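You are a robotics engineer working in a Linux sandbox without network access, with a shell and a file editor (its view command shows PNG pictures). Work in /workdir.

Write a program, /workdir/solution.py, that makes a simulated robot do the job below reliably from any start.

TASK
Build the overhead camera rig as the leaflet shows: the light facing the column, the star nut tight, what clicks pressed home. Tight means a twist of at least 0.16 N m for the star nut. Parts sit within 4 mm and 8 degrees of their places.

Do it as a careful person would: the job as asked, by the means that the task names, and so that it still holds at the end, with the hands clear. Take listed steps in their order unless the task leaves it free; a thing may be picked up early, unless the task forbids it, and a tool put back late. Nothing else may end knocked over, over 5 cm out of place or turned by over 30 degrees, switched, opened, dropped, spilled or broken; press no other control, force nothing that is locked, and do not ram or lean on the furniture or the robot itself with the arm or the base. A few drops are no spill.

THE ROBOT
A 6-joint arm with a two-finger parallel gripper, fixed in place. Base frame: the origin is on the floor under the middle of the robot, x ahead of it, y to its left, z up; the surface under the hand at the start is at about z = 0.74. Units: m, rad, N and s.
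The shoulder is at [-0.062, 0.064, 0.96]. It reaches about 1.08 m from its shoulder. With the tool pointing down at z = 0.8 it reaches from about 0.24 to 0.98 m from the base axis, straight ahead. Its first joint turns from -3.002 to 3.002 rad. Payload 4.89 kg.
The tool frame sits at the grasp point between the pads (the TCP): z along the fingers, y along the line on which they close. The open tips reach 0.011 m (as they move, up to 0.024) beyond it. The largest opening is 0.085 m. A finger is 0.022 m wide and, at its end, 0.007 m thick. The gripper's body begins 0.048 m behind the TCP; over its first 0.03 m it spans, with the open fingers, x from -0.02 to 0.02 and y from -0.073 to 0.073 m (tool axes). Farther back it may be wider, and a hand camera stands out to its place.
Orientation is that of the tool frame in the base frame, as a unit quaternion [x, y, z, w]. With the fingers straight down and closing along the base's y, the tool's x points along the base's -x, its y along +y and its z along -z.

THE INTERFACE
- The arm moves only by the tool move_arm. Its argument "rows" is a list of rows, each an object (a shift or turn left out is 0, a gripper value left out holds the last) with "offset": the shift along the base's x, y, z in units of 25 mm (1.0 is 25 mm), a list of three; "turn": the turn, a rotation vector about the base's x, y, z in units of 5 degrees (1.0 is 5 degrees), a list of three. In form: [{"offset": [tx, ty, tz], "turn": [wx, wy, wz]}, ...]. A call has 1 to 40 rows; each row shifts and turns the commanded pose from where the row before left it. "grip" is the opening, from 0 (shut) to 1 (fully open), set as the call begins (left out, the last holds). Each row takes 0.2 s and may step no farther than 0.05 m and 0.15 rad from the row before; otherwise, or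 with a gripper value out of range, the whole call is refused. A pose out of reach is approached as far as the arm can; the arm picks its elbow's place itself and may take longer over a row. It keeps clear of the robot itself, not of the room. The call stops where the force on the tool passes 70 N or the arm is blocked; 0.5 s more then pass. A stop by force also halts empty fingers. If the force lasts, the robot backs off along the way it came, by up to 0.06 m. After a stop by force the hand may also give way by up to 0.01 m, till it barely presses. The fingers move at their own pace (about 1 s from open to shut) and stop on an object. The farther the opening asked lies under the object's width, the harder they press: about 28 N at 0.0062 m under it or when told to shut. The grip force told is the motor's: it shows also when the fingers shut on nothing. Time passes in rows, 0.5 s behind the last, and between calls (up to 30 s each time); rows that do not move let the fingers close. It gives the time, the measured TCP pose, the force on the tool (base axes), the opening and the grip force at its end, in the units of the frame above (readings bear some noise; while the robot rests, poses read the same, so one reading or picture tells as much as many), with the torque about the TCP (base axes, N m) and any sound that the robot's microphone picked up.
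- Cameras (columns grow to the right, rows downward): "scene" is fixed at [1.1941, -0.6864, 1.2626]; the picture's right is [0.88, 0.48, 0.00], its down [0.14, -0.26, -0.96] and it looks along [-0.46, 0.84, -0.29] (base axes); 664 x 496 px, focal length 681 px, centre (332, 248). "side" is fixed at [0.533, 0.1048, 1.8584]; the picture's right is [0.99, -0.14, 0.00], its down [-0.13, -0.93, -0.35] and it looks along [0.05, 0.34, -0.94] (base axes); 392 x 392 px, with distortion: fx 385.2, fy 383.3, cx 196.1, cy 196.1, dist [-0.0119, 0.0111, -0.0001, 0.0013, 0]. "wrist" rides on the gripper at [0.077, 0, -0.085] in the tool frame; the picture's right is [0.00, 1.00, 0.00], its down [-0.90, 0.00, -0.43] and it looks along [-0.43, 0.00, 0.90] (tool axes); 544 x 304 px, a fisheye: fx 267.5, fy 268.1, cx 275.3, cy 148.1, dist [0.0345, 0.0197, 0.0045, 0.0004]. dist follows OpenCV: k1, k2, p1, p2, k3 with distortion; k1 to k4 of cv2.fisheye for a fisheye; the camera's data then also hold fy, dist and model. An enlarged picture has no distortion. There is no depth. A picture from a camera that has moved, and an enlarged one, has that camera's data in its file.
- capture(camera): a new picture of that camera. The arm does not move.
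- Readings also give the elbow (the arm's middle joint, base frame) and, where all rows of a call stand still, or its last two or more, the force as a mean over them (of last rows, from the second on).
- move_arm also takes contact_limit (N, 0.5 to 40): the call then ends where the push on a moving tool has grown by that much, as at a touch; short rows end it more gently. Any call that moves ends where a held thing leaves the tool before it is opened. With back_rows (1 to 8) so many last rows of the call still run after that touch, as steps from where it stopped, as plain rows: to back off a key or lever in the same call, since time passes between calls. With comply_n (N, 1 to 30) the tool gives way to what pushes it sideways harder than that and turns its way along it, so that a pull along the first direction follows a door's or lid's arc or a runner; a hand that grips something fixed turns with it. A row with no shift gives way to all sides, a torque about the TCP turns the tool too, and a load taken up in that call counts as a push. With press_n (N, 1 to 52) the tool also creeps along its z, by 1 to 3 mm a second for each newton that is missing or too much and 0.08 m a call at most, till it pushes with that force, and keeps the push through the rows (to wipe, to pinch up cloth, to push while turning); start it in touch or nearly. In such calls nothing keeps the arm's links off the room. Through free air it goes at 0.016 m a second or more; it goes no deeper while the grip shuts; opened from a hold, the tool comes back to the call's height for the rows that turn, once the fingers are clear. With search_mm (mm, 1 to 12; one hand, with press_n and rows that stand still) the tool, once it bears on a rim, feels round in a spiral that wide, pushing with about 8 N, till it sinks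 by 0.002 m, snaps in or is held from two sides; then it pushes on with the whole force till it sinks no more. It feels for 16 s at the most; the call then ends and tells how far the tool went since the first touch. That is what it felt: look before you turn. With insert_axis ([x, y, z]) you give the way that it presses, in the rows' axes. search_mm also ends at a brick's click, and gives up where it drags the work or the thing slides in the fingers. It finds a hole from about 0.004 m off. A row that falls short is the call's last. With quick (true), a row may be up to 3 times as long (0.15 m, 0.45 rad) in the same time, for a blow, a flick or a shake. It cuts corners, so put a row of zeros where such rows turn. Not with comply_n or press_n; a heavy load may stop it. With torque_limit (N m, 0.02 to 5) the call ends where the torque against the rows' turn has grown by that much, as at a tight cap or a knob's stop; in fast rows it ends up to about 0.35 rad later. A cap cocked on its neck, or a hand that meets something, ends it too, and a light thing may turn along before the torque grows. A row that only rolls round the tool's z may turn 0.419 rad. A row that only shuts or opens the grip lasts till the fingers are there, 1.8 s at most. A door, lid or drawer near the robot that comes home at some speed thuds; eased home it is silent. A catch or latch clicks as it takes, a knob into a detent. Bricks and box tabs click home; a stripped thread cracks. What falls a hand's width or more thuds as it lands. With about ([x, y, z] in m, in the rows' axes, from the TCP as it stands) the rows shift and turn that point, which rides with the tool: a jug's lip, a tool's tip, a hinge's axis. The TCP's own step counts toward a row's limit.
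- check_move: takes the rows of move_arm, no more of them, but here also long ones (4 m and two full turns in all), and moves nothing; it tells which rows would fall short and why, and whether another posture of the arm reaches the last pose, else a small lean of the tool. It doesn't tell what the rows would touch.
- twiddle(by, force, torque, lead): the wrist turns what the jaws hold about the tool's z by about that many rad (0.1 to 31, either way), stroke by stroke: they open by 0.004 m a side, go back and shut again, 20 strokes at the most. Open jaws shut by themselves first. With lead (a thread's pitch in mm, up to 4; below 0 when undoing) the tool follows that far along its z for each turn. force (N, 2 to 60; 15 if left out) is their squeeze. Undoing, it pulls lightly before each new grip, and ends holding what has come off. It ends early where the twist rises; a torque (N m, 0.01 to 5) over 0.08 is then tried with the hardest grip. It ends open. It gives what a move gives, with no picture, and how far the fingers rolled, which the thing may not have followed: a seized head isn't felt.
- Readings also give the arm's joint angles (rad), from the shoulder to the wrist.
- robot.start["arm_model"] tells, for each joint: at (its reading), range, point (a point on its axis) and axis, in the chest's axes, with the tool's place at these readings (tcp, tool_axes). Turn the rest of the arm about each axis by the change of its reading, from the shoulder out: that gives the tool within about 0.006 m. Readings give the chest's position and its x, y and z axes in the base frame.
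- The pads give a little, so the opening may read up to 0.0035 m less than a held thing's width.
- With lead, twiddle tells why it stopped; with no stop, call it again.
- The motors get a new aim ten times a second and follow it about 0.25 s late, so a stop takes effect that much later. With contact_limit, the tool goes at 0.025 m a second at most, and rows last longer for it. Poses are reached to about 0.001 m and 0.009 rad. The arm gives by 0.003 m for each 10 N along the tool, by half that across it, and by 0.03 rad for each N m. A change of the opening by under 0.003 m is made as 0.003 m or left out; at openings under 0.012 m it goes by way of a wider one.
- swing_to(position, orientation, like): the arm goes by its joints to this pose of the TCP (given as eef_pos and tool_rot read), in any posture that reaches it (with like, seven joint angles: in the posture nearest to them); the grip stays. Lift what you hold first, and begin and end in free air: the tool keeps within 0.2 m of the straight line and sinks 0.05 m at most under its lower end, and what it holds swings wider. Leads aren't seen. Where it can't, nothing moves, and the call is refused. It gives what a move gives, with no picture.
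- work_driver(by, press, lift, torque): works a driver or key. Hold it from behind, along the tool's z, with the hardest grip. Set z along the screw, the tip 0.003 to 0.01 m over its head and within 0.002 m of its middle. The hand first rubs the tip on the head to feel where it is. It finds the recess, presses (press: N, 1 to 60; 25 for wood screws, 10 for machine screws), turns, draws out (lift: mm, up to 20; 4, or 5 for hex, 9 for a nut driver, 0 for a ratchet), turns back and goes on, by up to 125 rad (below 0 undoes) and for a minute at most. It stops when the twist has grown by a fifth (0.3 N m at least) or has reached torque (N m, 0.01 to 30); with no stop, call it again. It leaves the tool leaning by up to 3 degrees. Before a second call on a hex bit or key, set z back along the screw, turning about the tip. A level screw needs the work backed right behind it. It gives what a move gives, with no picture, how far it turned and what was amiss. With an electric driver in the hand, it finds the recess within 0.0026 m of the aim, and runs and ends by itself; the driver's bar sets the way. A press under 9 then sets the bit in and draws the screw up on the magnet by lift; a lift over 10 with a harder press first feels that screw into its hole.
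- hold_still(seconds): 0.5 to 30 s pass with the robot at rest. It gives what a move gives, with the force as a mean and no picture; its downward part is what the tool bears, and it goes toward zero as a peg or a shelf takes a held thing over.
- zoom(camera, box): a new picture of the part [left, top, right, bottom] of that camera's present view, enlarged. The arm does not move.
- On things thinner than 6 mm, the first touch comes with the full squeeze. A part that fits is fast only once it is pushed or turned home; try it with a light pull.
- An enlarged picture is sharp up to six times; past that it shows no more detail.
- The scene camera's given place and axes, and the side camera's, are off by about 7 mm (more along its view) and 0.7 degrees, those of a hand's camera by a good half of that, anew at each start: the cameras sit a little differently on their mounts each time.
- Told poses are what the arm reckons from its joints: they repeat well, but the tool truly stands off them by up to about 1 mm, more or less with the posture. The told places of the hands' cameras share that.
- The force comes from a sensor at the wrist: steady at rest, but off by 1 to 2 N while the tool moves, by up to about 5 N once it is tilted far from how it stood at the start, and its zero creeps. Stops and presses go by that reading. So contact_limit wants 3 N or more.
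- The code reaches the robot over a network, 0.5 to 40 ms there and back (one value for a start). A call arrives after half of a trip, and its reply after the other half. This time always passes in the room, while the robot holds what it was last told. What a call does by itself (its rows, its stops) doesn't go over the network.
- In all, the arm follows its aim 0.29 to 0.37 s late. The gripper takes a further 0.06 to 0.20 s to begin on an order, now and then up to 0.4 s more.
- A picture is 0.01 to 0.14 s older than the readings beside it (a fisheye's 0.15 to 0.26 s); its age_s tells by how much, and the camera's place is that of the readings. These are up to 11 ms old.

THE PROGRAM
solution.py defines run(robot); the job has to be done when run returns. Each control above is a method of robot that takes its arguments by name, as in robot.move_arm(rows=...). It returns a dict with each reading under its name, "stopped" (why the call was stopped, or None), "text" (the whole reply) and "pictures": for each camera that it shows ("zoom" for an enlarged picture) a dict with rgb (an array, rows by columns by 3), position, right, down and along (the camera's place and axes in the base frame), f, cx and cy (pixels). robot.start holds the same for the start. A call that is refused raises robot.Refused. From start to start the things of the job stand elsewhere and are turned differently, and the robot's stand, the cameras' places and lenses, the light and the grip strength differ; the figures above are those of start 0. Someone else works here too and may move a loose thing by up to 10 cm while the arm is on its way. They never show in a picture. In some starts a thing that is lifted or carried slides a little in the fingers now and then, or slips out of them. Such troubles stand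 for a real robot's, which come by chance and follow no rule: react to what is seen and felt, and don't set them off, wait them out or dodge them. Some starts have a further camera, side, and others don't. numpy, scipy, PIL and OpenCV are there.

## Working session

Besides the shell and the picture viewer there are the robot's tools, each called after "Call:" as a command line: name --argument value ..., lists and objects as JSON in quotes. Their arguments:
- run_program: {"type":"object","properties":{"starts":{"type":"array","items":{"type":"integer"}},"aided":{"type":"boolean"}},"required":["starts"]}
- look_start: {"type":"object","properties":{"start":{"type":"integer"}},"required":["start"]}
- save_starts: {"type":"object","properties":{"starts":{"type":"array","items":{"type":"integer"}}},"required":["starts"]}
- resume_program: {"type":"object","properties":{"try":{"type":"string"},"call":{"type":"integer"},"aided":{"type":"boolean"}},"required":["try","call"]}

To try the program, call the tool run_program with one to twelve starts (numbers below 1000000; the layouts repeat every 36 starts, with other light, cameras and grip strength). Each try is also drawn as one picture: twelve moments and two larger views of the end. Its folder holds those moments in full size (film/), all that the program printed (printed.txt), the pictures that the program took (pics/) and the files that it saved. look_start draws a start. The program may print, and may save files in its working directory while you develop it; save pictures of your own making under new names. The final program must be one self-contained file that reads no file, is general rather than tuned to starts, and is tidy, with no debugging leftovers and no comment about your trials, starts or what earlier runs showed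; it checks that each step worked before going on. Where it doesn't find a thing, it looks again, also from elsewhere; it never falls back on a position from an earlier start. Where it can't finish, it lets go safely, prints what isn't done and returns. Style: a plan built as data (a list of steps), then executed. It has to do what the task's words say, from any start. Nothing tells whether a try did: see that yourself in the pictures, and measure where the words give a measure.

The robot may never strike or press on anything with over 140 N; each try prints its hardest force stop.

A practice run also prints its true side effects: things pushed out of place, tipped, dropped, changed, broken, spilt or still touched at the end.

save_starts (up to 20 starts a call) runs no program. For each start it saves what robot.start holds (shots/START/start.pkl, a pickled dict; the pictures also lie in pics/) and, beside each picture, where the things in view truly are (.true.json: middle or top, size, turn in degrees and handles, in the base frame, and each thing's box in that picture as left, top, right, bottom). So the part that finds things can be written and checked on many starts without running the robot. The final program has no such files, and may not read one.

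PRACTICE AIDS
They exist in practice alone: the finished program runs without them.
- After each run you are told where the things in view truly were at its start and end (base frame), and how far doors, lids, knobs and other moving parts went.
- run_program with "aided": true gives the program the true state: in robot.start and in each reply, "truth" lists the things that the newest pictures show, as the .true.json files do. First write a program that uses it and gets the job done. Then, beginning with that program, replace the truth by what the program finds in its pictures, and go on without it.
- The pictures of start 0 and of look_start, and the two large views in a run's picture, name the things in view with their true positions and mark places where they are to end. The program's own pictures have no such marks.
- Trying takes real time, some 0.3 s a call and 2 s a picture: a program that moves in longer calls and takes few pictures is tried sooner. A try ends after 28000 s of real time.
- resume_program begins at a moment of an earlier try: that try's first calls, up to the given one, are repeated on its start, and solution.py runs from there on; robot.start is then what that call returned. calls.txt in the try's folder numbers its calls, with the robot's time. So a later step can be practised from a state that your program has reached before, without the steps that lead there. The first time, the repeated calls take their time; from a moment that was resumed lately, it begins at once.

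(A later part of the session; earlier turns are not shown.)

```bash
cd /workdir; cat dev/i_eyes.py; cat dev/log.py dev/rs.py dev/lg.sh dev/lib.py
```

```text
# ---------------------------------------------------------------- looking at the work

GOOD_FIT, STEADY = 0.42, np.r_[COARSE, FINE[-3:]]


class Scout:
    """Finds and measures things with the hand camera, and keeps the bench's notes up to date."""

    def __init__(self, hand, bench):
        self.hand, self.bench, self.rng = hand, bench, hand.rng
        self.overview, self.wrong = [], []

    def caution(self, height, margin):
        """The room, with everything on the table up to this height taken as filled."""
        return self.bench.room(margin) + Solids.box((-0.6, -0.35, 0), (0.6, 0, height)).at(self.bench.table)

    def survey(self, world):
        """Overlapping views of the whole table, from other sides than the last time."""
        hand, table, views = self.hand, self.bench.table, []
        for x in np.linspace(-0.48, 0.48, 7) * (-1 if (inv(table) @ hand.tool)[0, 3] > 0 else 1):
            patch = carry(table, grid(x + np.linspace(-0.15, 0.15, 4), np.linspace(-0.33, 0.015, 5), [0.01]))
            view = hand.look(patch, 0.37, world, table, self.bench.hiders(*LOOSE), (62, 72, 82), views[-1:] + self.overview)
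            views += [view] if view else []
        if not views:
            raise Setback('there is no way to see the table')
        self.overview = views
        return views

    def explore(self):
        """Finds the table, the stand, the hand camera's error and every part."""
        hand, bench = self.hand, self.bench
        hand.grip(FULL_OPENING)
        views = self.survey(self.caution(0.13, 0.025))
        hand.eye.cast = colour_cast([view.rgb for view in views])
        rough = find_table([view.picture for view in views], hand.arm.base).pose
        bench.table = refine(TABLE, rough, views, blurs=np.r_[10, 8, 6, 4, 3, 2] * MM, tie=FLAT).pose
        fits = search(STAND, views, bench.feet(0.008, bench.table[:3, 3], 0.5), self.rng, count=3)
        if not fits:
            raise Setback('the stand is not to be seen')
        stand, close = fits[0], []
        points = carry(stand.pose, grid(np.linspace(-0.11, 0.11, 4), np.linspace(-0.06, 0.06, 3), [0.03]))
        for _ in range(8):
            view = hand.look(points, 0.24, self.caution(0.13, 0.01), bench.table, bench.room(), (45, 60, 80), close)
            close += [view] if view else []
            if len(close) >= 5:
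                stand = calibrate(stand.pose, close, self.rng)
                if stand.quality > 0.62:
                    break
        if len(close) < 5 or stand.quality < 0.55:
            hand.eye.error = np.zeros(6)
            raise Setback('the views of the stand do not agree')
        bench.table = levelled(refine(TABLE, bench.table, views, blurs=np.r_[6, 4, 3, 2] * MM, tie=FLAT).pose)
        bench.poses[STAND] = stand.pose
        for board in BOARDS:
            fits = search(board, views, bench.feet(0.012), self.rng, bench.hiders(), count=4)
            if fits:
                bench.poses[board] = refine(board, levelled(fits[0].pose), views, bench.hiders(), tie=FLAT).pose
        bench.identify(LOOSE, views, bench.feet(), self.rng)

    def stand_back(self):
        """Takes the hand well above the table's front edge."""
        hand, table, world = self.hand, self.bench.table, self.bench.obstacles()
        spots = carry(table, grid(np.linspace(-0.4, 0.4, 9), [-0.3], [0.36]))
        _, q = hand.postures(pose(spin(Z, np.arange(8) * np.pi / 4)[:, None] @ INVERTED, spots).reshape(-1, 4, 4))
        q = q[hand.gap(q, world) > 0.03]
        if not any(hand.travel(goal, world, table) for goal in q[np.argsort(hand.effort(q))][:12:2]):
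            raise Setback('there is no free way back')

    def look_around(self):
        """Finds the stand and all loose parts anew."""
        bench = self.bench
        self.stand_back()
        self.hand.grip(FULL_OPENING)
        height = max(0.13, *(carry(bench.poses[part], part.hull)[:, 2].max() - TABLE_HEIGHT for part in bench.rig))
        views = self.survey(self.caution(height, 4 * MM))
        hiders = bench.room()
        noted = refine(STAND, bench.poses[STAND], views, hiders, tie=FLAT)
        feet = bench.feet(0.008, bench.poses[STAND][:3, 3], 0.15) * (1, 1, 0) + TABLE_HEIGHT * Z
        found = max([noted] + search(STAND, views, feet, self.rng, hiders, count=3), key=lambda fit: fit.quality)
        bench.move(STAND, noted.pose if noted.quality > 0.9 * found.quality else levelled(found.pose))
        bench.identify([part for part in LOOSE if part not in bench.rig], views, bench.feet(), self.rng, self.wrong)

    def inspect(self, part, points=None, count=2, unlike=(), through=None):
        """Close views of a part, or of some points in its frame, from different sides."""
        bench, views = self.bench, []
        if not self.hand.load and self.hand.width < FULL_OPENING - 3 * MM:
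            self.hand.spread(bench.obstacles())
        points = carry(bench.poses[part], part.hull[::3] if points is None else points)
        distance = max(0.17, 1.1 * np.ptp(points, axis=0).max())
        for _ in range(count):
            view = self.hand.look(points, distance, bench.obstacles(), bench.table, bench.hiders(part, through), unlike=[*unlike, *views])
            views += [view] if view else []
        if not views:
            raise Setback(f'there is no way to see the {part.name}')
        return views

    def best_fit(self, part, views):
        """The part's pose near where it was noted, in whichever way it rests."""
        bench = self.bench
        guess, hiders = bench.poses[part], bench.hiders(part)
        fits = [refine(part, guess, views, hiders)] + sift(part, scattered(part, guess, self.rng, 10, 25), views, self.rng, hiders, 2)
        fits += search(part, views, bench.feet(0.005, part.middle(guess), 0.04), self.rng, hiders, count=4)
        fit = max(fits, key=lambda fit: bench.likelihood(part, fit))
        return refine(part, part.righted(fit.pose), views, hiders, FINE)

    def locate(self, part):
        """Measures a loose part closely, and looks around again if it is not as noted; returns the views."""
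        bench = self.bench
        for attempt in range(5):
            if part in bench.poses:
                views = self.inspect(part)
                fit = self.best_fit(part, views)
                if 0.6 * GOOD_FIT < fit.quality < GOOD_FIT:
                    bench.poses[part] = fit.pose
                    views = self.inspect(part, unlike=views)
                    fit = self.best_fit(part, views)
                if fit.quality > GOOD_FIT - 0.03 * attempt:
                    bench.poses[part] = fit.pose
                    return views + self.orient_light(views) if part is LIGHT else views
                self.wrong = self.wrong[-2:] + [(part, bench.poses.pop(part))]
            self.look_around()
        self.wrong = []
        raise Setback(f'the {part.name} is not to be found')

    def orient_light(self, views):
        """Notes which of the light's faces has the dots; returns the further views that this took."""
        bench, more = self.bench, []
        for _ in range(4):
            vote = light_vote(bench.poses[LIGHT], views + more, bench.hiders(LIGHT))
            if abs(vote) > 0.2:
                bench.poses[LIGHT] = bench.poses[LIGHT] @ turned(Z, 180 * (vote < 0))
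                return more
            more += self.inspect(LIGHT, count=1, unlike=views + more)
        raise Setback('neither face of the light is to be seen')

    def measure_stand(self):
        """Measures the stand and moves the notes of the whole rig with it."""
        bench = self.bench
        for _ in range(3):
            views = self.inspect(STAND, grid(np.linspace(-0.11, 0.11, 4), np.linspace(-0.07, 0.07, 3), [0.02]))
            hiders, guess = bench.hiders(STAND), bench.poses[STAND]
            fits = sift(STAND, scattered(STAND, guess, self.rng, (20, 20, 0), (0, 0, 10)), views, self.rng, hiders, 2)
            fit = max((refine(STAND, levelled(T), views, hiders, tie=FLAT) for T in [guess] + [fit.pose for fit in fits]),
                      key=lambda fit: fit.quality)
            if fit.quality > 0.5:
                return bench.move(STAND, fit.pose)
            self.look_around()
        raise Setback('the stand is not to be found')

    def follow_up(self, base, views):
        """Measures a part of the rig anew, if the views show enough of it; False if they don't show it as expected."""
        bench, hiders = self.bench, self.bench.hiders(base)
        if base is CAMERA:
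            found = self.follow_up(BOOM, views)
            seat = CAMERA.aligned(bench.seat(STEP_FOR[CAMERA]), bench.poses[CAMERA])
            fit = refine(base, seat, views, bench.hiders(base), STEADY, leeway(0.7, (0.4, 0.4, 4)) if found else leeway(3, (1, 1, 4)))
        else:
            guess, tie = bench.poses[base], FLAT if base is STAND else leeway(4, (1, 1, 3))
            others = scattered(base, guess, self.rng, 6, (1.5, 1.5, 2), count=1500)
            others = others[distinct(base, others, likeness(base, others, views, 1.5 * MM), 3, 3 * MM)]
            fits = [refine(base, levelled(T) if base is STAND else T, views, hiders, STEADY, tie) for T in [guess, *others]]
            fit = max([fits[0]] + [fit for fit in fits[1:] if fit.quality > 1.15 * fits[0].quality], key=lambda fit: fit.quality)
        if fit.quality < GOOD_FIT - 0.08 or fit.shown < 80:
            return False
        bench.move(base, fit.pose)
        return True

    def surroundings(self, step, within):
        """Points of the rig near a step's seat, in the frame of the part that takes it."""
        bench, seat = self.bench, (np.array(step.at) + step.depth * Z) * MM
        points = step.onto.hull
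        if step.onto is CAMERA:
            points = np.r_[points, carry(inv(bench.poses[CAMERA]) @ bench.poses[BOOM], BOOM.hull)]
        return points[np.linalg.norm(points - seat, axis=1) < within]

    def measure_seat(self, step):
        """Measures the place that takes the step's part; False if the part that offers it is not to be seen there."""
        views = self.inspect(step.onto, self.surroundings(step, 0.09))
        if self.follow_up(step.onto, views):
            return True
        self.measure_stand()
        return self.follow_up(step.onto, self.inspect(step.onto, self.surroundings(step, 0.12), 3, views))

    def check_load(self, points=()):
        """Measures how the part sits in the fingers; returns the view, which also shows the given points."""
        hand, (part, grip, _) = self.hand, self.hand.load
        hand.rest()
        hand.require_load()
        guess, hiders, blurs = hand.tool @ grip, self.bench.hiders(), STEADY[2:]
        near = carry(guess, part.hull[np.linalg.norm(carry(grip, part.hull), axis=1) < 0.09])
        view = hand.snap(np.concatenate([near, np.reshape(points, (-1, 3))]))
        tie = leeway((3, 0.5, 3), (0.7, 4, 0.7), grip[:3, :3].T)
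        fit = refine(part, guess, [view], hiders, blurs, tie)
        slips = scattered(part, guess, self.rng, (10, 0, 10), (0, 25, 0), hand.tool[:3, :3])
        slips = slips[distinct(part, slips, likeness(part, slips, [view], 1.5 * MM), 5, 3 * MM)]
        for other in (refine(part, T, [view], hiders, blurs, tie) for T in slips):
            if other.quality > 1.15 * fit.quality + 0.03 and other.shown > 0.5 * fit.shown:
                fit = other
        hand.load = hand.load._replace(grip=inv(hand.tool) @ fit.pose)
        return view

    def misfit(self, step, T):
        """How a pose of the step's part lies to its seat: offset across, height, tilt, turn."""
        seat = self.bench.seat(step)
        relative = inv(seat) @ step.part.aligned(T, seat)
        turn = 0 if step.twist else abs(np.arctan2(relative[1, 0], relative[0, 0]))
        return np.hypot(*relative[:2, 3]), relative[2, 3], angle_between(relative[:3, 2], Z), turn

    def view_seat(self, step):
        """Views of the step's part in its seat and of what bears it."""
        seated = step.part.hull[::3] + np.array(step.at) * MM
        return self.inspect(step.onto, np.r_[seated, self.surroundings(step, 0.06)[::2]], through=step.part)

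    def sits(self, step, views):
        """Whether the views show the step's part in its seat; notes its pose."""
        bench, part = self.bench, step.part
        self.follow_up(step.onto, views)
        seat, hiders = bench.seat(step), bench.hiders(part)
        starts = [seat @ turned(Z, degrees) for degrees in ((0, 20, 40) if step.twist else (0,))]
        tie = leeway(1.5, (2, 2, 4) if part is BOOM else (1, 1, 6))
        home = max((refine(part, T, views, hiders, STEADY, tie) for T in starts), key=lambda fit: fit.quality)
        astray = sift(part, scattered(part, seat, self.rng, 8, 12), views, self.rng, hiders, 2)
        fit = max([home] + [fit._replace(quality=fit.quality / 1.2) for fit in astray], key=lambda fit: fit.quality)
        T = part.righted(fit.pose) if step.twist else part.aligned(part.righted(fit.pose), seat)
        bench.poses[part] = T @ turned(Z, 180) if part is LIGHT and light_vote(T, views, hiders) < -0.2 else T
        across, height, tilt, turn = self.misfit(step, bench.poses[part])
        return fit.quality > 0.3 and np.hypot(across, height) < 3.3 * MM and max(tilt, turn) < np.radians(6.5)

_LOG=[];_PICS=[];_FITS=[];_T=[0];_TRUTH={}
def _say(*a): _LOG.append(f'{_T[0]:6.1f} '+' '.join(str(x) for x in a))
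np.set_printoptions(precision=2,suppress=True,linewidth=200)
_fu=Scout.follow_up
def _follow(self,base,views):
    g=self.bench.poses[base];_quiet[0]+=1
    try: r=_fu(self,base,views)
    finally: _quiet[0]-=1
    T=self.bench.poses[base];f=refine(base,T,views,self.bench.hiders(base),FINE[-1:],leeway(.01,.01))
    _say('   follow',base.name,r,(base.middle(T)-base.middle(g))/MM);return r
Scout.follow_up=_follow
class _Rb:
    def __init__(s,r): s.r=r;s.Refused=r.Refused;s.start=r.start;s.n=0
    def __getattr__(s,k):
        def f(**a):
            try: r=getattr(s.r,k)(**a)
            except s.r.Refused as e: _say('   REFUSED',k,str(e)[:200],_B[0].hand.q,np.delete(a.get('like',[0]*7),2));raise
            s.n+=1;_T[0]=r.get('time_s',_T[0])
            for t in r.get('truth') or []: _TRUTH[t['name']]=t
            extra=[l for l in r.get('text','').split('\n') if l.split(':')[0] not in('time_s','eef_pos','tool_rot','wrist_force','mean force','ft_torque','width','gripper_force','joint angles','elbow','chest position','chest axes','stopped') and not l.startswith(('joints allow','hardest press')) and not l.startswith('stopped in')]
            if k=='zoom' and 'heard' in r['text']: _say('   zoom heard')
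            if k not in('zoom','capture') and (extra or r['stopped'] or k not in('swing_to','hold_still')):
                _say(f'   #{s.n}',k,{x:(np.round(v,3).tolist() if x!='rows' else len(v)) for x,v in a.items() if x not in('like','orientation','position','insert_axis')},np.array(r['eef_pos'])*1000,'F',np.array(r['wrist_force']),'M',r['ft_torque'],'w',r['width'],r['gripper_force'],(r['stopped'] or '').split('; the comm')[0],' | '.join(extra)[:300])
            return r
        return f
_view_init=View.__init__
def _vi(self,picture,eye,opening):
    _view_init(self,picture,eye,opening);self.id=len(_PICS)
    _PICS.append(dict(pic={**picture,'rgb':cv2.imencode('.png',picture['rgb'])[1]},opening=opening,t=_T[0],truth=dict(_TRUTH)))
View.__init__=_vi
_refine=refine;_quiet=[0]
def refine(part,guess,views,hiders=Solids(),*a,**k):
    f=_refine(part,guess,views,hiders,*a,**k)
    if not _quiet[0]:
        d=f.pose@inv(guess)
        _say('  fit',len(_FITS),part.name,[v.id for v in views],f'q={f.quality:.2f} n={f.shown:.0f} moved',(part.middle(f.pose)-part.middle(guess))/MM,np.degrees(rotvec(d[:3,:3])),'at',part.middle(f.pose)/MM,f'tilt {np.degrees(angle_between(f.pose[:3,2],Z)):.1f}')
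        _FITS.append(dict(part=part.name,guess=guess,pose=f.pose,views=[v.id for v in views],q=f.quality,hiders=(hiders.poses,hiders.halves,hiders.rounds),error=views[0].eye.error))
    return f
def _hush(fn):
    def g(*a,**k):
        _quiet[0]+=1
        try: return fn(*a,**k)
        finally: _quiet[0]-=1
    return g
search=_hush(search);sift=_hush(sift);calibrate=_hush(calibrate)
def _trace(cls,name):
    fn=getattr(cls,name)
    def g(self,*a,**k):
        x=a[0] if a else None;x=getattr(x,'part',x)
        _say('>',name,getattr(x,'name',''),f'#{_R[0].n}')
        try: r=fn(self,*a,**k)
        except Setback as e: _say('! Setback in',name,e);raise
        if name in('sits','measure_seat'): _say('  ',name,r,*([np.array(self.misfit(a[0],self.bench.poses[a[0].part]))*(1e3,1e3,57.3,57.3)] if name=='sits' else []))
        elif name=='identify': _say('   poses',{p.name[:4]:(p.middle(T)/MM).round().astype(int).tolist() for p,T in self.poses.items()})
        elif name in('lower','press'): _say('   height',round(self.height(a[0])/MM,1),self.hand.clicks,self.hand.pops)
        return r
    setattr(cls,name,g)
for _n in 'leave take set_down line_up lower press tamp secure screw set_aside clear_for advance review'.split(): _trace(Builder,_n)
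for _n in 'explore look_around locate measure_stand measure_seat sits'.split(): _trace(Scout,_n)
_pt=plan_transfer
def plan_transfer(hand,bench,part,*a,**k):
    r=_pt(hand,bench,part,*a,**k)
    _say('   transfer',part.name,round(r.cost,2),'w',r.width,'z',r.hold[:3,2],'at',r.hold[:3,3]/MM,'q',r.q,'stop',None if r.stopover is None else ((inv(bench.table)@r.stopover)[:3,3]/MM,r.stopover[2,:3]));return r
_ps=plan_shift
def plan_shift(hand,bench):
    r=_ps(hand,bench)
    if r: d=inv(bench.table)@r[0];e=inv(bench.table)@bench.poses[STAND];_say('   shift',e[:2,3]/MM,np.degrees(np.arctan2(e[1,0],e[0,0])).round(),'->',d[:2,3]/MM,np.degrees(np.arctan2(d[1,0],d[0,0])).round(),[p.name for p in r[2]])
    return r
_lv=light_vote
def light_vote(*a): r=_lv(*a);_say('   light vote',round(r,2));return r
_cl=Scout.check_load
def _check(self,*a):
    g=self.hand.load.grip;_quiet[0]+=1
    try: v=_cl(self,*a)
    finally: _quiet[0]-=1
    h=self.hand;refine(h.load.part,h.tool@h.load.grip,[v],self.bench.hiders(),FINE[-1:],leeway(.01,.01))
    _say('   load',round(h.pull,1),'N moved',(h.load.part.middle(h.load.grip)-h.load.part.middle(g))/MM,np.degrees(rotvec(h.load.grip[:3,:3]@g[:3,:3].T)));return v
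Scout.check_load=_check
_trace(Bench,'identify')
_run=run;_R=[];_B=[]
_binit=Builder.__init__
def _bi(self,robot): _B.append(self);_binit(self,robot)
Builder.__init__=_bi
_STATES=[];_STATE=None
_PARTS={p.name:p for p in LOOSE+BOARDS+[STAND]}
_pr=Builder.proceed
def _proceed(b):
    h=b.hand;st=b.__dict__.get('_restore',1) and _STATE
    if st:
        b._restore=0;P=_PARTS;b.bench.table=st['table'];b.bench.poses={P[k]:T for k,T in st['poses'].items()};b.bench.rig=[P[k] for k in st['rig']];b.fast={P[k] for k in st['fast']}
        b.planned_for=st['planned'];h.load=st['load'] and Load(P[st['load'][0]],*st['load'][1:]);h.clicks,h.pops=st['clicks'];h.eye.mount,h.eye.error,h.eye.cast=st['eye'];h.rest();h.idle=st['idle'];h.rng.bit_generator.state=st['rng'];_R[0].n=st['call']+1
    _STATES.append(dict(call=_R[0].n,t=_T[0],table=b.bench.table,poses={p.name:T for p,T in b.bench.poses.items()},rig=[p.name for p in b.bench.rig],fast=[p.name for p in b.fast],planned=b.planned_for,
        load=h.load and (h.load.part.name,*h.load[1:]),clicks=(h.clicks,h.pops),eye=(h.eye.mount,h.eye.error,h.eye.cast),idle=h.idle,rng=h.rng.bit_generator.state,q=h.q,width=h.width,
        start={**_R[0].start,'pictures':{k:{**p,'rgb':p['rgb'].shape} for k,p in _R[0].start['pictures'].items()}}))
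    _say('= state',len(_STATES)-1,'call',_R[0].n)
    return _pr(b)
Builder.proceed=_proceed
def run(robot):
    import traceback
    _R.append(_Rb(robot))
    if _STATE:
        s=_STATE['start'];_R[0].start={**s,'pictures':{k:{**p,'rgb':np.full(p['rgb'],128,np.uint8)} for k,p in s['pictures'].items()}}
    try: _run(_R[0])
    except Exception: print(traceback.format_exc()[-900:])
    finally:
        b=_B[0];open('log.txt','w').write('\n'.join(_LOG)+'\n')
        pickle.dump(dict(states=_STATES,pics=_PICS,fits=_FITS,mount=b.hand.eye.mount,error=b.hand.eye.error,cast=b.hand.eye.cast,table=b.bench.table,poses={p.name:T for p,T in b.bench.poses.items()},start={k:v for k,v in _R[0].start.items() if k!='pictures'}),open('log.pkl','wb'))
        print('cpu',round(time.process_time()))
import sys,pickle,subprocess
d=pickle.load(open(sys.argv[1]+'/log.pkl','rb'))['states'][int(sys.argv[2])]
subprocess.run(['dev/mk.sh','dev/log.py']+sys.argv[3:])
open('solution.py','a').write(f"\n_STATE=pickle.loads({pickle.dumps(d)!r})\n")
print('call',d['call'],d['rig'])
#!/bin/bash
# lg.sh run_dir from_regex to_regex
sed -n "/$2/,/${3:-NOTHING}/p" $1/log.txt | sed 's/|* *hardest press.*//' | grep -v "'rows': 1, 'grip'\|> measure_seat\|measure_seat True\|> sits" | grep -v "\(swing_to\|hold_still\|move_arm {'rows': [0-9]*\(, 'contact_limit': \(8\|15\|6\)\)\?}\).* w [0-9.]* [0-9.]* *$" | sed "s/move_arm //; s/  */ /g; s/\[ /[/g; s/ \]/]/g; s/'//g; s/rows: //; s/stopped in row \([0-9]*\): the \(force\|torque\).*was asked/STOP\1/; s/stopped in row \([0-9]*\): the torque grew by the amount asked/TSTOP\1/; s/contact_limit/cl/; s/\.0* / /g; s/, /,/g" | cut -c1-${W:-200}
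import os,sys,time,pickle,glob,json
os.environ['OMP_NUM_THREADS']=os.environ['OPENBLAS_NUM_THREADS']='1'
sys.path[:0]=['/workdir','/workdir/dev']
for _f in ['/workdir/dev/head.py']+sorted(glob.glob('/workdir/dev/[a-j]_*.py')): exec(compile(open(_f).read(),_f,'exec'))
np.set_printoptions(precision=2,suppress=True,linewidth=200)
from mont import mont
from PIL import Image
def truth(s):
    d={}
    for f in glob.glob(f'/workdir/shots/{s}/pics/*.true.json')+glob.glob(f'/workdir/shots/{s%36}/pics/*.true.json')+glob.glob(f'/workdir/shots/{s%36+36}/pics/*.true.json'):
        for t in json.load(open(f))['things']: d[t['name']]=t
    return d
def overlay(view,items,gamma=0.8):
    im=(255*(view.rgb/255.)**gamma).astype('u1');im[view.clear==0]//=2
    for i,(part,T) in enumerate(items):
        k,sil=part.seen_edges((inv(T)@view.camera)[:3,3])
        for p,s in zip(view.project(carry(inv(view.camera)@T,part.points[k])),sil):
            if 0<=p[0]<543 and 0<=p[1]<543: im[int(round(p[1])),int(round(p[0]))]=(0,255,0) if s else (0,255,255)
    return im
NAMES={'slate stand':STAND,'column board':COLUMN_BOARD,'camera board':CAMERA_BOARD,'black column':BLACK_COLUMN,'silver column':SILVER_COLUMN,'red boom':BOOM,'star nut':NUT,'counterweight':WEIGHT,'small camera':CAMERA,'battery pack':BATTERY,'microphone':MICROPHONE,'foam windscreen':WINDSCREEN,'video light':LIGHT}
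TRUE_NAME={v:k for k,v in NAMES.items()}
def load_survey(d):
    D=pickle.load(open(d+'/log.pkl','rb'));st=D['start']
    eye=Eye(D['wrist'],pose(Rotation.from_quat(st['tool_rot']).as_matrix(),st['eef_pos']))
    V=[View(l['pic'],eye,l['width']) for l in D['log']];eye.cast=colour_cast([v.rgb for v in V[:D['n']]])
    T={t['name']:t for l in D['log'] for t in l['truth']}
    return eye,V[:D['n']],V[D['n']:],D['table'],T
def true_pose(part,t):
    R=spin(Z,np.radians(t['yaw']));return pose(R,np.array(t['centre'])-R@part.centre)
```

```bash
cd /workdir; cat dev/e_vision.py
```

```text
# ---------------------------------------------------------------- pictures

def camera_pose(picture):
    axes = np.array([picture['right'], picture['down'], picture['along']]).T
    return pose(Rotation.from_matrix(axes).as_matrix(), picture['position'])


def pixels(picture, points):
    """Where points in a camera's own axes show in its picture, pinhole or fisheye."""
    flat = points[..., :2] / np.maximum(points[..., 2:], 1e-3)
    if picture.get('model') == 'fisheye':
        angle = np.arctan(np.linalg.norm(flat, axis=-1, keepdims=True))
        flat = unit(flat) * angle * np.polyval(np.r_[picture['dist'][::-1], 1], angle ** 2)
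    return flat * picture['f'] + (picture['cx'], picture['cy'])


def colour_cast(pictures):
    """The colour that grey things have in these pictures, with a mean of one."""
    rgb = np.concatenate([picture[::6, ::6].reshape(-1, 3) for picture in pictures]) + 1.0
    rgb = rgb[(rgb.max(axis=1) < 250) & (rgb.max(axis=1) > 70)]
    rgb /= rgb.mean(axis=1, keepdims=True)
    return np.median(rgb[np.ptp(rgb, axis=1) < 0.36], axis=0)


def colour_maps(rgb, cast):
    """For each of COLOURS, how well each pixel agrees with it (0 to 255)."""
    smooth = cv2.GaussianBlur(rgb.astype(np.float32), (0, 0), 1.0)
    burnt = ramp(smooth.min(axis=-1), 215, 245)
    r, g, b = np.moveaxis(smooth / cast.astype(np.float32) + 12, -1, 0)
    top = np.maximum(np.maximum(r, g), b)
    warm, redness, level = np.log(r / b), np.log(r / g), top / max(np.percentile(top[::4, ::4], 85), 150)
    grey = np.maximum(ramp(warm, 0.36, 0.2) * ramp(warm, -0.42, -0.28), burnt)
    pine = ramp(warm, 0.25, 0.4) * ramp(redness, 0.36, 0.26) * ramp(warm - redness, 0.75, 0.6)
    maps = {BLACK: ramp(np.abs(warm), 0.55, 0.35) * ramp(level, 0.62, 0.42),
            SLATE: ramp(warm, 0.06, -0.04) * ramp(warm, -0.5, -0.35) * ramp(level, 0.2, 0.32),
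            METAL: np.maximum(grey * ramp(level, 0.3, 0.5), 0.5 * ramp(warm, 0.1, 0.25) * ramp(warm, 1.0, 0.8)),
            WHITE: grey * ramp(level, 0.55, 0.8),
            RED: ramp(redness, 0.6, 0.8),
            BLUE: ramp(warm, -0.35, -0.55),
            YELLOW: ramp(warm - redness, 0.55, 0.75) * ramp(redness, 0.5, 0.38),
            PINE: pine,
            TEAK: ramp(warm, 0.3, 0.45) * ramp(redness, 0.24, 0.34) * ramp(redness, 0.8, 0.6)}
    return (255 * np.stack([0 * top] + [maps[colour] for colour in COLOURS])).astype(np.uint8)


class Eye:
    """What is known of the hand camera: its told place on the tool, that place's error, its colour cast."""

    def __init__(self, picture, tool):
        self.lens, self.mount = picture, inv(tool) @ camera_pose(picture)
        self.error, self.cast = np.zeros(6), colour_cast([picture['rgb']])


class View:
    """An enlarged picture of the hand camera, and the maps that are read from it."""
    HEADINGS = 8

    def __init__(self, picture, eye, opening):
        self.picture, self.eye, self.rgb, self.told = picture, eye, picture['rgb'], camera_pose(picture)
        self.f, self.centre = picture['f'], np.array([picture['cx'], picture['cy']]) - 0.5
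        self.size = np.array(self.rgb.shape[1::-1])
        self.clear = np.ones(self.rgb.shape[:2], np.uint8)
        balls = finger_balls(opening)
        centres = carry(inv(nudged(eye.mount, eye.error)), balls[:, :3])
        for spot, radius in zip(self.project(centres), (balls[:, 3] + 3 * MM) * self.f / centres[:, 2]):
            cv2.circle(self.clear, (int(spot[0]), int(spot[1])), int(radius), 0, -1)
        self.clear[:4] = self.clear[-4:] = self.clear[:, :4] = self.clear[:, -4:] = 0

    @property
    def camera(self):
        return nudged(self.told, self.eye.error)

    @cached_property
    def shade(self):
        return cv2.GaussianBlur(1.5 * np.log(self.rgb.astype(np.float32) + 60), (0, 0), 1.0)

    @cached_property
    def colours(self):
        return colour_maps(self.rgb, self.eye.cast)

    @cached_property
    def edge_distances(self):
        """For each heading of an edge, every pixel's distance to the nearest such edge."""
        dx, dy = ((cv2.Sobel(self.shade, cv2.CV_32F, *order) * 1000 / 8).astype(np.int16) for order in ((1, 0), (0, 1)))
        strength = np.hypot(dx, dy)
        channel = strength.argmax(axis=-1)[..., None]
        dx, dy = (np.take_along_axis(d, channel, -1)[..., 0] for d in (dx, dy))
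        floor = max(16, 3 * np.median(strength.max(axis=-1)))
        edges = cv2.Canny(dx, dy, floor, 1.8 * floor, L2gradient=True) > 0
        heading = np.arctan2(-dx.astype(np.float32), dy) / np.pi * self.HEADINGS
        maps = []
        for k in range(self.HEADINGS):
            near = np.abs((heading - k + self.HEADINGS / 2) % self.HEADINGS - self.HEADINGS / 2) < 1
            maps.append(np.minimum(cv2.distanceTransform(np.uint8(~(edges & near)), cv2.DIST_L2, 3), 255))
        return np.array(maps, np.uint8)

    def project(self, points):
        """Pixels of points given in the camera's axes."""
        return points[..., :2] / np.maximum(points[..., 2:], 0.01) * self.f + self.centre.astype(points.dtype)

    def cells(self, spots):
        """Rows and columns of pixels; what lies outside the picture falls on its border."""
        return (np.clip(spots[..., 1] + 0.5, 0, self.size[1] - 1).astype(np.intp),
                np.clip(spots[..., 0] + 0.5, 0, self.size[0] - 1).astype(np.intp))

    def cells_of(self, points):
        return self.cells(self.project(carry(inv(self.camera), points)))

    def nearest_edges(self, points, tangents, bright, blur):
        """Looks across each model edge (camera axes) for the picture's edge: its pixel, its normal, how good it is."""
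        spots = self.project(points)
        along = unit(self.project(points + tangents * 1e-4) - spots)
        across = along[:, ::-1] * (1, -1)
        sigma = np.maximum(blur * self.f / points[:, 2:], 0.8)
        steps = np.arange(-int(2.5 * sigma.mean()) - 3, int(2.5 * sigma.mean()) + 4)
        grid = spots[:, None] + steps[:, None] * across[:, None]
        profile = sum(cv2.remap(self.shade, (grid + k * along[:, None]).astype(np.float32), None, cv2.INTER_LINEAR,
                                borderMode=cv2.BORDER_REPLICATE) for k in (-2, 0, 2)) / 3
        slope = (profile[:, 2:] - profile[:, :-2]) / 2
        sign = np.sign(((self.project(points + bright * 1e-4) - spots) * across).sum(axis=1, keepdims=True))
        slope = np.where(sign != 0, np.maximum(sign * slope.sum(axis=-1), 0), np.linalg.norm(slope, axis=-1))
        before, peak, after = slope[:, :-2], slope[:, 1:-1], slope[:, 2:]
        offset = steps[2:-2] + np.clip((before - after) / (2 * (before - 2 * peak + after) - 1e-9), -1, 1)
        strength = ((peak > before) & (peak >= after)) * peak ** 2 / (peak ** 2 + (0.03 * max(1, blur / MM)) ** 2)
        worth = strength * np.exp(-0.5 * (offset / sigma) ** 2)
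        best = np.arange(len(spots)), worth.argmax(axis=1)
        return spots + offset[best][:, None] * across, across, worth[best]


def likeness(part, poses, views, blur):
    """How well each of many poses explains the views' edges, within `blur`, and their colours (0 to 1)."""
    edge_sum, colour_sum, edge_count, colour_count = np.zeros((4, len(poses)))
    n = part.SKETCH_EDGES
    for view in views:
        relative = (inv(view.camera) @ poses).astype(np.float32)
        middles = part.middle(relative)
        margin = part.radius * view.f / np.maximum(middles[:, 2:], 0.05) / 2
        framed = np.flatnonzero((np.abs(view.project(middles) - view.size / 2) < view.size / 2 + margin).all(axis=1))
        for chunk in np.array_split(framed, 1 + len(framed) // 2000) if len(framed) else ():
            points, colours = part.sketches(inv(relative[chunk])[:, :3, 3])
            spots = view.project(carry(relative[chunk], points))
            along = spots[:, n:2 * n] - spots[:, :n]
            heading = np.rint(np.arctan2(along[..., 1], along[..., 0]) * (view.HEADINGS / np.pi)).astype(np.intp) % view.HEADINGS
            cells = view.cells(spots[:, :n])
            off = view.edge_distances[(heading, *cells)] * (middles[chunk, 2:] / view.f / blur).astype(np.float32)
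            clear = view.clear[cells]
            edge_sum[chunk] += (np.exp(-0.5 * off * off) * clear).sum(axis=1)
            edge_count[chunk] += clear.sum(axis=1)
            cells = view.cells(spots[:, 2 * n:])
            clear = view.clear[cells]
            colour_sum[chunk] += (view.colours[(colours, *cells)] * clear).sum(axis=1) / 255
            colour_count[chunk] += clear.sum(axis=1)
    return edge_sum / (edge_count + 0.4 * n) * colour_sum / (colour_count + 2)


def matches(part, T, view, shift, blur, hiders):
    """The part's edge points that show in a view, with the picture's edges near them."""
    camera = nudged(view.camera, np.r_[shift, 0, 0, 0])
    relative = inv(camera) @ T
    seen, outline = part.seen_edges(inv(relative)[:3, 3])
    keep = np.flatnonzero(view.clear[view.cells(view.project(carry(relative, part.points[seen])))])
    keep = keep[::1 + len(keep) // 350]
    keep = keep[~hiders.hide(carry(T, part.points[seen[keep]] + part.lift[seen[keep]]), camera[:3, 3])]
    if len(keep) < 12:
        return None
    seen, rot = seen[keep], relative[:3, :3]
    points, tangents = carry(relative, part.points[seen]), part.tangents[seen] @ rot.T
    spots, across, worth = view.nearest_edges(points, tangents, part.bright[seen] @ rot.T, blur)
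    planes = unit(np.c_[across, -(across * (spots - view.centre)).sum(axis=1) / view.f])
    weight = np.where(outline[keep], 1, 0.5) * np.linalg.norm(np.cross(tangents, unit(points)), axis=1)
    by_part = np.c_[planes @ rot, np.cross(part.points[seen], planes @ rot)]
    return (planes * points).sum(axis=1), by_part, -np.c_[planes, np.cross(points, planes)], worth, weight


def colour_match(part, T, views, hiders):
    agree = total = 0
    for view in views:
        seen, facing = part.seen_skin((inv(T) @ view.camera)[:3, 3])
        points = carry(T, part.skin[seen] + part.normals[seen] * 0.2 * MM)
        cells = view.cells_of(points)
        weight = facing * view.clear[cells] * ~hiders.hide(points, view.camera[:3, 3])
        agree, total = agree + weight @ view.colours[(part.colours[seen], *cells)] / 255, total + weight.sum()
    return agree / (total + 1)


Fit = namedtuple('Fit', 'pose quality shown', defaults=[0])  # shown: how many edge points were in view
COARSE, FINE = np.array([3, 3, 2, 2, 1.5, 1, 1, 0.7, 0.5, 0.5]) * MM, np.array([1.5, 1, 0.7, 0.5, 0.4, 0.3, 0.3]) * MM


def leeway(shift, degrees, axes=np.eye(3)):
    """Weights that tie a pose to its guess: how far it may shift (mm) along and turn about the given axes."""
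    turn = np.kron(np.eye(2), axes)
    return turn @ np.diag(np.r_[np.ones(3) * shift * MM, np.radians(np.ones(3) * degrees)] ** -2) @ turn.T


FLAT = leeway((30, 30, 0.3), (0.1, 0.1, 5))


def refine(part, guess, views, hiders=Solids(), blurs=COARSE, tie=leeway(10, 15), calibrate=False):
    """Fits the part's edges to the views. Each view but the last may be slightly shifted, as the arm's readings are."""
    T, shifts, eye = guess, np.zeros((len(views), 3)), views[0].eye
    hiders = hiders.between(part.middle(guess), part.radius + 0.02, [view.camera[:3, 3] for view in views])
    for blur in blurs:
        H, g = np.zeros((12 + shifts.size,) * 2), np.zeros(12 + shifts.size)
        drift = inv(guess) @ T
        H[:6, :6], g[:6] = tie, tie @ np.r_[drift[:3, 3], rotvec(drift[:3, :3])]
        H[6:12, 6:12] = leeway(5, 0.6) if calibrate else leeway(1e-3, 1e-4)
        g[6:12] = calibrate * H[6:12, 6:12] @ eye.error
        stiffness = np.repeat(np.r_[np.full(len(views) - 1, 0.4), 0.4 if calibrate else 0.02] * MM, 3) ** -2
        H[12:, 12:], g[12:] = np.diag(stiffness), stiffness * shifts.ravel()
        found = total = 0
        for k, view in enumerate(views):
            match = matches(part, T, view, shifts[k], blur, hiders)
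            if match is None:
                continue
            off, by_part, by_camera, worth, weight = match
            J = np.c_[by_part, by_camera, by_camera[:, :3]]
            W = J.T * worth * weight * min(1, 60 / len(off)) / (0.6 * blur) ** 2
            columns = np.r_[:12, 12 + 3 * k:15 + 3 * k]
            H[np.ix_(columns, columns)] += W @ J
            g[columns] += W @ off
            found, total = found + worth @ weight, total + weight.sum()
        step = -np.linalg.solve(H, g)
        T, shifts = nudged(T, step[:6]), shifts + step[12:].reshape(-1, 3)
        if calibrate:
            eye.error = eye.error + step[6:12]
    return Fit(T, found / (total + 10) * np.sqrt(colour_match(part, T, views, hiders)), total)


def levelled(T):
    """The pose stood flat on the table."""
    return pose(frame(Z, T[:3, 0]), (*T[:2, 3], TABLE_HEIGHT))


def calibrate(guess, views, rng):
    """Finds the hand camera's error together with the stand's pose."""
    eye, best, error = views[0].eye, Fit(guess, 0), np.zeros(6)
    for scatter in (0, 1, 1, 1, 1, 0.6, 0.6, 0.3, 0.3):
        eye.error = error + rng.normal(size=6) * scatter * (3, 3, 6, 3, 3, 3) * MM
        fit = refine(STAND, levelled(best.pose), views, blurs=np.r_[6 * MM, 5 * MM, 4 * MM, COARSE], tie=FLAT, calibrate=True)
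        if fit.quality > best.quality:
            best, error = fit, eye.error
    eye.error = error
    return refine(STAND, levelled(best.pose), views, blurs=FINE, tie=FLAT, calibrate=True)


def distinct(part, poses, scores, count, apart_by):
    """Indices of the best poses, no two of them alike."""
    order = np.argsort(-scores)[:4000]
    middles, rot = part.middle(poses[order]), poses[order, :3, :3]
    alive, chosen = scores[order] > 0.4 * scores.max(), []
    while alive.any() and len(chosen) < count:
        k = alive.argmax()
        chosen.append(order[k])
        alike = np.einsum('nij,sij->ns', rot, rot[k] @ part.symmetries[:, :3, :3]).max(axis=1) > 1 + 2 * np.cos(0.5)
        alive &= ~(alike & (np.linalg.norm(middles - middles[k], axis=1) < apart_by))
    return np.array(chosen, int)


def search(part, views, feet, rng, hiders=Solids(), rests=None, count=8):
    """The part's best fits to the views among poses that rest at these points (n, 3)."""
    views = [view for view in views if view.clear[view.cells_of(feet)].any()]
    turns, starts = max(18, int(part.radius / 4 / MM)), []
    for rest in rests or part.rests:
        about = max(1, int(np.ceil(turns / part.turns))) if abs(rest[2, 2]) > 0.99 else turns
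        rot = spin(Z, np.arange(about) * 2 * np.pi / about / (part.turns if about < turns else 1)) @ rest
        at_origin = part.laid(rot, np.zeros((about, 3)))
        middles = feet + part.middle(at_origin[0])
        spots = feet[promising(part, views, middles) & (hiders.distance(middles) > 0)]
        starts.append(shifted(np.tile(at_origin, (len(spots), 1, 1)), np.repeat(spots, about, axis=0)))
    return sift(part, np.concatenate(starts), views, rng, hiders, count)


def scattered(part, T, rng, shift, degrees, axes=np.eye(3), count=6000):
    """Random poses around T, shifted (mm) along and turned about the given axes through the part's middle."""
    size = rng.random((count, 1))
    turn = Rotation.from_rotvec(rng.normal(size=(count, 3)) * size * np.radians(degrees) @ axes.T).as_matrix()
    rot = turn @ T[:3, :3]
    return pose(rot, part.middle(T) + rng.normal(size=(count, 3)) * size * shift * MM @ axes.T - rot @ part.centre)


def sift(part, poses, views, rng, hiders, count):
    """The best fits that grow from many rough poses."""
    if len(poses):
        poses = poses[distinct(part, poses, likeness(part, poses, views, 4 * MM), 6 * count, 0.012)]
    if not len(poses):
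        return []
    for size, blur in ((4, 3), (4, 2.5), (3, 2), (2, 1.5), (1.5, 1.2), (1, 1)):
        steps = rng.normal(size=(len(poses), 50, 6)) * size * MM * np.r_[1, 1, 1, [1 / part.radius] * 3] * rng.random((len(poses), 50, 1))
        steps[:, 0] = 0
        turn = Rotation.from_rotvec(1.5 * steps[..., 3:].reshape(-1, 3)).as_matrix().reshape(len(poses), -1, 3, 3)
        rot = turn @ poses[:, None, :3, :3]
        trials = pose(rot, part.middle(poses)[:, None] + steps[..., :3] - rot @ part.centre)
        scores = likeness(part, trials.reshape(-1, 4, 4), views, blur * MM).reshape(len(poses), -1)
        poses = trials[np.arange(len(poses)), scores.argmax(axis=1)]
    best = distinct(part, poses, scores.max(axis=1), count, 0.008)
    return sorted((refine(part, T, views, hiders, COARSE[3:]) for T in poses[best]), key=lambda fit: -fit.quality)


def promising(part, views, middles):
    """Which points have some of the part's colours, and an edge, near them in the views that show them."""
    good, shown = np.zeros((2, len(middles)))
    for view in views:
        cells = view.cells_of(middles)
        scale = view.f / np.linalg.norm(middles - view.camera[:3, 3], axis=1)
        coloured = np.uint8(view.colours[np.unique(part.colours)].max(axis=0) > 160)
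        near_colour = cv2.distanceTransform(1 - cv2.erode(coloured, np.ones((3, 3))), cv2.DIST_L2, 3)[cells] < 10 * MM * scale
        near_edge = view.edge_distances[(slice(None), *cells)].min(axis=0) < 0.7 * part.radius * scale
        good, shown = good + near_colour * near_edge * view.clear[cells], shown + view.clear[cells]
    return good > 0.5 * shown


def light_vote(T, views, hiders):
    """Positive if the views show the light's yellow dots on its -x face, negative if on the other; 0 if they don't tell."""
    vote = 0
    for view in views:
        eye = view.camera[:3, 3]
        facing = unit(eye - LIGHT.middle(T)) @ T[:3, 0]
        points = carry(T, MM * grid([10.5 * np.sign(facing)], np.linspace(-21, 21, 25), np.linspace(52, 78, 16)))
        cells = view.cells_of(points)
        shown = (view.clear[cells] > 0) & ~hiders.hide(points, eye)
        if abs(facing) > 0.25 and shown.mean() > 0.5:
            red, _, blue = view.rgb[cells][shown].T + 12.0
            dotted = np.ptp(np.percentile(np.log(red / blue), (25, 90))) > 0.2
            vote += -facing if dotted else 0.6 * facing
    return vote


def find_table(pictures, base):
    """The frame of the table in front of the robot (x along the wall, y toward it), from where pictures show wood."""
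    cell, half = 0.01, 130
    axis = np.arange(-half, half + 1) * cell
    plane = np.stack(np.broadcast_arrays(axis[None], axis[:, None], TABLE_HEIGHT), axis=-1)
    wood = np.zeros(plane.shape[:2], np.float32)
    for picture in pictures:
        maps = colour_maps(picture['rgb'], colour_cast([picture['rgb']])).astype(np.float32) / 255
        evidence = np.maximum(maps[TEAK], 0.3 * maps[PINE]) - np.maximum(maps[WHITE], maps[METAL] > 0.6)
        spots = pixels(picture, carry(inv(camera_pose(picture)), plane)).astype(np.float32)
        wood += cv2.remap(evidence, spots, None, cv2.INTER_LINEAR)
    length, depth = np.rint(np.ptp(TABLE.corners, axis=0)[:2] / cell).astype(int)
    best = -np.inf, None
    for degrees in range(360):
        warp = cv2.getRotationMatrix2D((half, half), degrees, 1)
        level = cv2.warpAffine(np.clip(wood, -1, 1), warp, wood.shape)
        score = (2 * cv2.boxFilter(level, -1, (length, depth), normalize=False)
                 - cv2.boxFilter(level, -1, (length + 12, depth + 12), normalize=False))
        rot = spin(Z, np.radians(degrees))
        offset = plane - base @ rot
        score[(np.abs(offset[..., 0]) > 0.5) | (offset[..., 1] < 0.3) | (offset[..., 1] > 1.0)] = -np.inf
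        if score.max() > best[0]:
            best = score.max(), pose(rot, rot @ (plane.reshape(-1, 3)[score.argmax()] - TABLE.centre * (1, 1, 0)))
    return Fit(best[1], best[0] / (length * depth))
```

```bash
cd /workdir; cat dev/xh.py dev/t5.py; ls runs; grep -h REFUSED runs/027_start*/log.txt | cut -c1-260 | sort | uniq -c | sort -rn | head -20
```

```text
import numpy as np
from scipy.spatial.transform import Rotation as Rot
np.set_printoptions(precision=2,suppress=True,linewidth=200)
class H:
    def __init__(s,robot): s.r=robot; s.upd(robot.start); s.out=[]
    def upd(s,r):
        s.last=r; s.p=np.array(r['eef_pos']); s.R=Rot.from_quat(r['tool_rot']).as_matrix(); s.q=r['joint angles']
    def c(s,tag,k='move_arm',**a):
        r=getattr(s.r,k)(**a); s.upd(r)
        h=[l for l in r['text'].split('\n') if 'heard' in l or 'tool went' in l or 'rolled' in l]
        s.out.append(f"{tag} {(s.p*1000).round(1)} q5={s.q[6]:.3f} F{np.array(r.get('mean force',r['wrist_force']))} M{np.array(r['ft_torque'])} w={r['width']} {(r['stopped'] or '')[:70]} {h if h else ''}".replace('  ',' '))
        open('x.txt','w').write('\n'.join(s.out)+'\n')
        return r
    def roll(s,a,n=1,dz=0,tag='roll',**k): return s.c(tag,rows=[{'turn':list(s.R[:,2]*np.degrees(a)/5/n),'offset':[0,0,dz/25/n]}]*n,**k)
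    def move(s,d,n=1,tag='move',**k): return s.c(tag,rows=[{'offset':list(np.array(d)/25/n)}]*n,**k)
    def grip(s,g): return s.c('grip',rows=[{}],grip=g/85)
    def press(s,f,n=4,axis=(0,0,-1),**k): return s.c(f'press{f}',rows=[{}]*n,press_n=f,insert_axis=list(axis),**k)
from lib import *
class H(Hand):
    def __init__(s): s.arm=Arm(pickle.load(open('shots/0/start.pkl','rb')));s.q=np.array([.7,.3,1.6,1.8,1.57,0]);s.rng=np.random.default_rng(0)
PART={p.name:p for p in LOOSE+BOARDS+[STAND]}
for d in sys.argv[1:]:
    if not os.path.exists(d+'/poses.pkl'):
        eye,V,C,table,T=load_survey(d);eye.error,S,table=pickle.load(open(d+'/cal.pkl','rb'));rng=np.random.default_rng(0)
        bench=Bench(levelled(table),np.array([.06,0,.96]));bench.poses[STAND]=S
        for board in BOARDS:
            fits = search(board, V, bench.feet(0.012), rng, bench.hiders(), count=4)
            bench.poses[board] = refine(board, levelled(fits[0].pose), V, bench.hiders(), tie=FLAT).pose
        bench.identify(LOOSE,V,bench.feet(),rng)
        if light_vote(bench.poses[LIGHT],V,bench.hiders(LIGHT))<0: bench.poses[LIGHT]=bench.poses[LIGHT]@turned(Z,180)
        pickle.dump((bench.table,{p.name:T for p,T in bench.poses.items()}),open(d+'/poses.pkl','wb'))
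    table,P=pickle.load(open(d+'/poses.pkl','rb'));bench=Bench(table,np.array([.06,0,.96]));bench.poses={PART[n]:T for n,T in P.items()}
    h=H();t=time.time();out=[d[14:],f'Lx{bench.poses[LIGHT][2,0]:.0f}'];r=plan_shift(h,bench)
    if r:
        g=inv(table)@r[0];e=inv(table)@bench.poses[STAND];out.append(f'shift {(g-e)[:2,3]/MM} {np.degrees(rotvec(g[:3,:3]@e[:3,:3].T)[2]):.0f} {[p.name for p in r[2]]}');bench.move_rig(r[0])
    for step in PLAN:
        o=step.part.name[:4]
        for k in range(4):
            tr=plan_transfer(h,bench,step.part,seat_costs(h,bench,step));o+=f' {tr.cost:.1f}'
            if tr.stopover is None: break
            bench.poses[step.part]=tr.stopover;o+='>'
        out.append(o+(f'({tr.width*1e3:.0f})' if step.part is LIGHT else ''));bench.poses[step.part]=bench.seat(step);bench.rig.append(step.part)
    print(' '.join(out),f'{time.time()-t:.0f}s',flush=True)
002_start0
003_start6
004_start0
005_start4
006_start4
007_start18
007_start4
009_start0
009_start12
010_start1
010_start13
010_start14
010_start15
010_start16
010_start17
010_start18
010_start2
010_start3
010_start48
010_start5
010_start7
011_start0
011_start2
011_start4
012_start0
012_start4
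013_start0
013_start4
014_start0
015_start0
016_start4
016_start5
016_start7
017_start0
017_start2
017_start4
018_start4
019_start4
020_start4
021_start4
022_start2
023_start4
024_start0
024_start2
024_start4
025_start0
026_start0
027_start0
027_start1
027_start12
027_start2
027_start3
027_start5
027_start6
027_start7
028_start0
029_start7
030_start7
      1 1664.5    REFUSED swing_to it found no way there; nothing moved [1.27 0.75 1.19 0.78 1.69 3.  ] [ 0.8  -0.33  2.02  2.29  1.83 -1.27]
      1 1002.0    REFUSED swing_to it found no way there; nothing moved [ 0.74  0.35  2.24  3.86  1.91 -0.06] [0.8  0.77 1.99 4.43 2.04 0.01]
      1 1000.2    REFUSED swing_to it found no way there; nothing moved [ 0.65 -0.12  2.35  3.1   1.73 -0.14] [0.8  0.77 1.99 4.43 2.04 0.01]
      1  970.4    REFUSED swing_to it found no way there; nothing moved [0.31 0.29 1.9  2.79 1.38 0.37] [ 0.66  0.43  1.95  3.7   1.48 -0.  ]
      1  939.0    REFUSED swing_to it found no way there; nothing moved [ 0.48  0.04  2.3   3.41  1.47 -0.11] [0.6  0.57 2.12 4.   1.49 0.02]
      1  913.4    REFUSED swing_to it found no way there; nothing moved [0.49 0.03 1.99 3.05 1.74 0.08] [0.73 0.57 1.87 3.91 1.83 0.03]
      1  912.2    REFUSED swing_to it found no way there; nothing moved [0.41 0.05 2.11 3.1  1.68 0.07] [0.74 0.68 1.94 4.19 1.82 0.02]
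      1  910.9    REFUSED swing_to it found no way there; nothing moved [0.45 0.25 2.04 3.23 1.72 0.1 ] [0.76 0.73 1.86 4.12 1.85 0.04]
      1  907.4    REFUSED swing_to it found no way there; nothing moved [0.12 0.27 1.72 2.34 1.57 0.09] [0.78 0.7  1.94 4.25 1.92 0.09]
      1  905.5    REFUSED swing_to it found no way there; nothing moved [0.21 0.48 1.52 2.24 1.64 0.1 ] [0.75 0.7  1.76 4.04 1.83 0.02]
      1  905.5    REFUSED swing_to it found no way there; nothing moved [0.21 0.48 1.52 2.24 1.64 0.1 ] [0.7  0.48 1.9  3.71 1.84 0.05]
      1  846.3    REFUSED swing_to it found no way there; nothing moved [ 0.29  0.09  1.68  2.27  1.66 -1.04] [ 0.68  0.44  2.01  3.84  1.81 -0.16]
      1  844.5    REFUSED swing_to it found no way there; nothing moved [ 0.25  0.3   1.53  2.14  1.66 -1.19] [0.76 0.68 1.83 4.08 1.84 0.02]
      1  844.5    REFUSED swing_to it found no way there; nothing moved [ 0.25  0.3   1.53  2.14  1.66 -1.19] [ 0.71  0.53  1.94  3.81  1.85 -0.19]
      1  842.4    REFUSED swing_to it found no way there; nothing moved [ 0.15  0.51  1.33  1.93  1.62 -1.41] [0.76 0.46 2.02 4.05 1.84 0.02]
      1  842.4    REFUSED swing_to it found no way there; nothing moved [ 0.15  0.51  1.33  1.93  1.62 -1.41] [ 0.75  0.68  1.81  4.04  1.79 -0.01]
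      1  840.6    REFUSED swing_to it found no way there; nothing moved [ 0.14  0.57  1.46  2.14  1.59 -1.39] [ 0.74  0.49  1.96  3.94  1.79 -0.  ]
      1  528.2    REFUSED swing_to it found no way there; nothing moved [-1.93  0.25  1.1   1.37  1.31  0.81] [-2.38  0.64  0.75  1.08  0.88  0.71]
      1  528.2    REFUSED swing_to it found no way there; nothing moved [-1.93  0.25  1.1   1.37  1.31  0.81] [-2.34  0.63  0.98  1.34  0.86  0.76]
      1  528.2    REFUSED swing_to it found no way there; nothing moved [-1.93  0.25  1.1   1.37  1.31  0.81] [-2.15  0.45  0.98  1.27  1.1   0.77]
```

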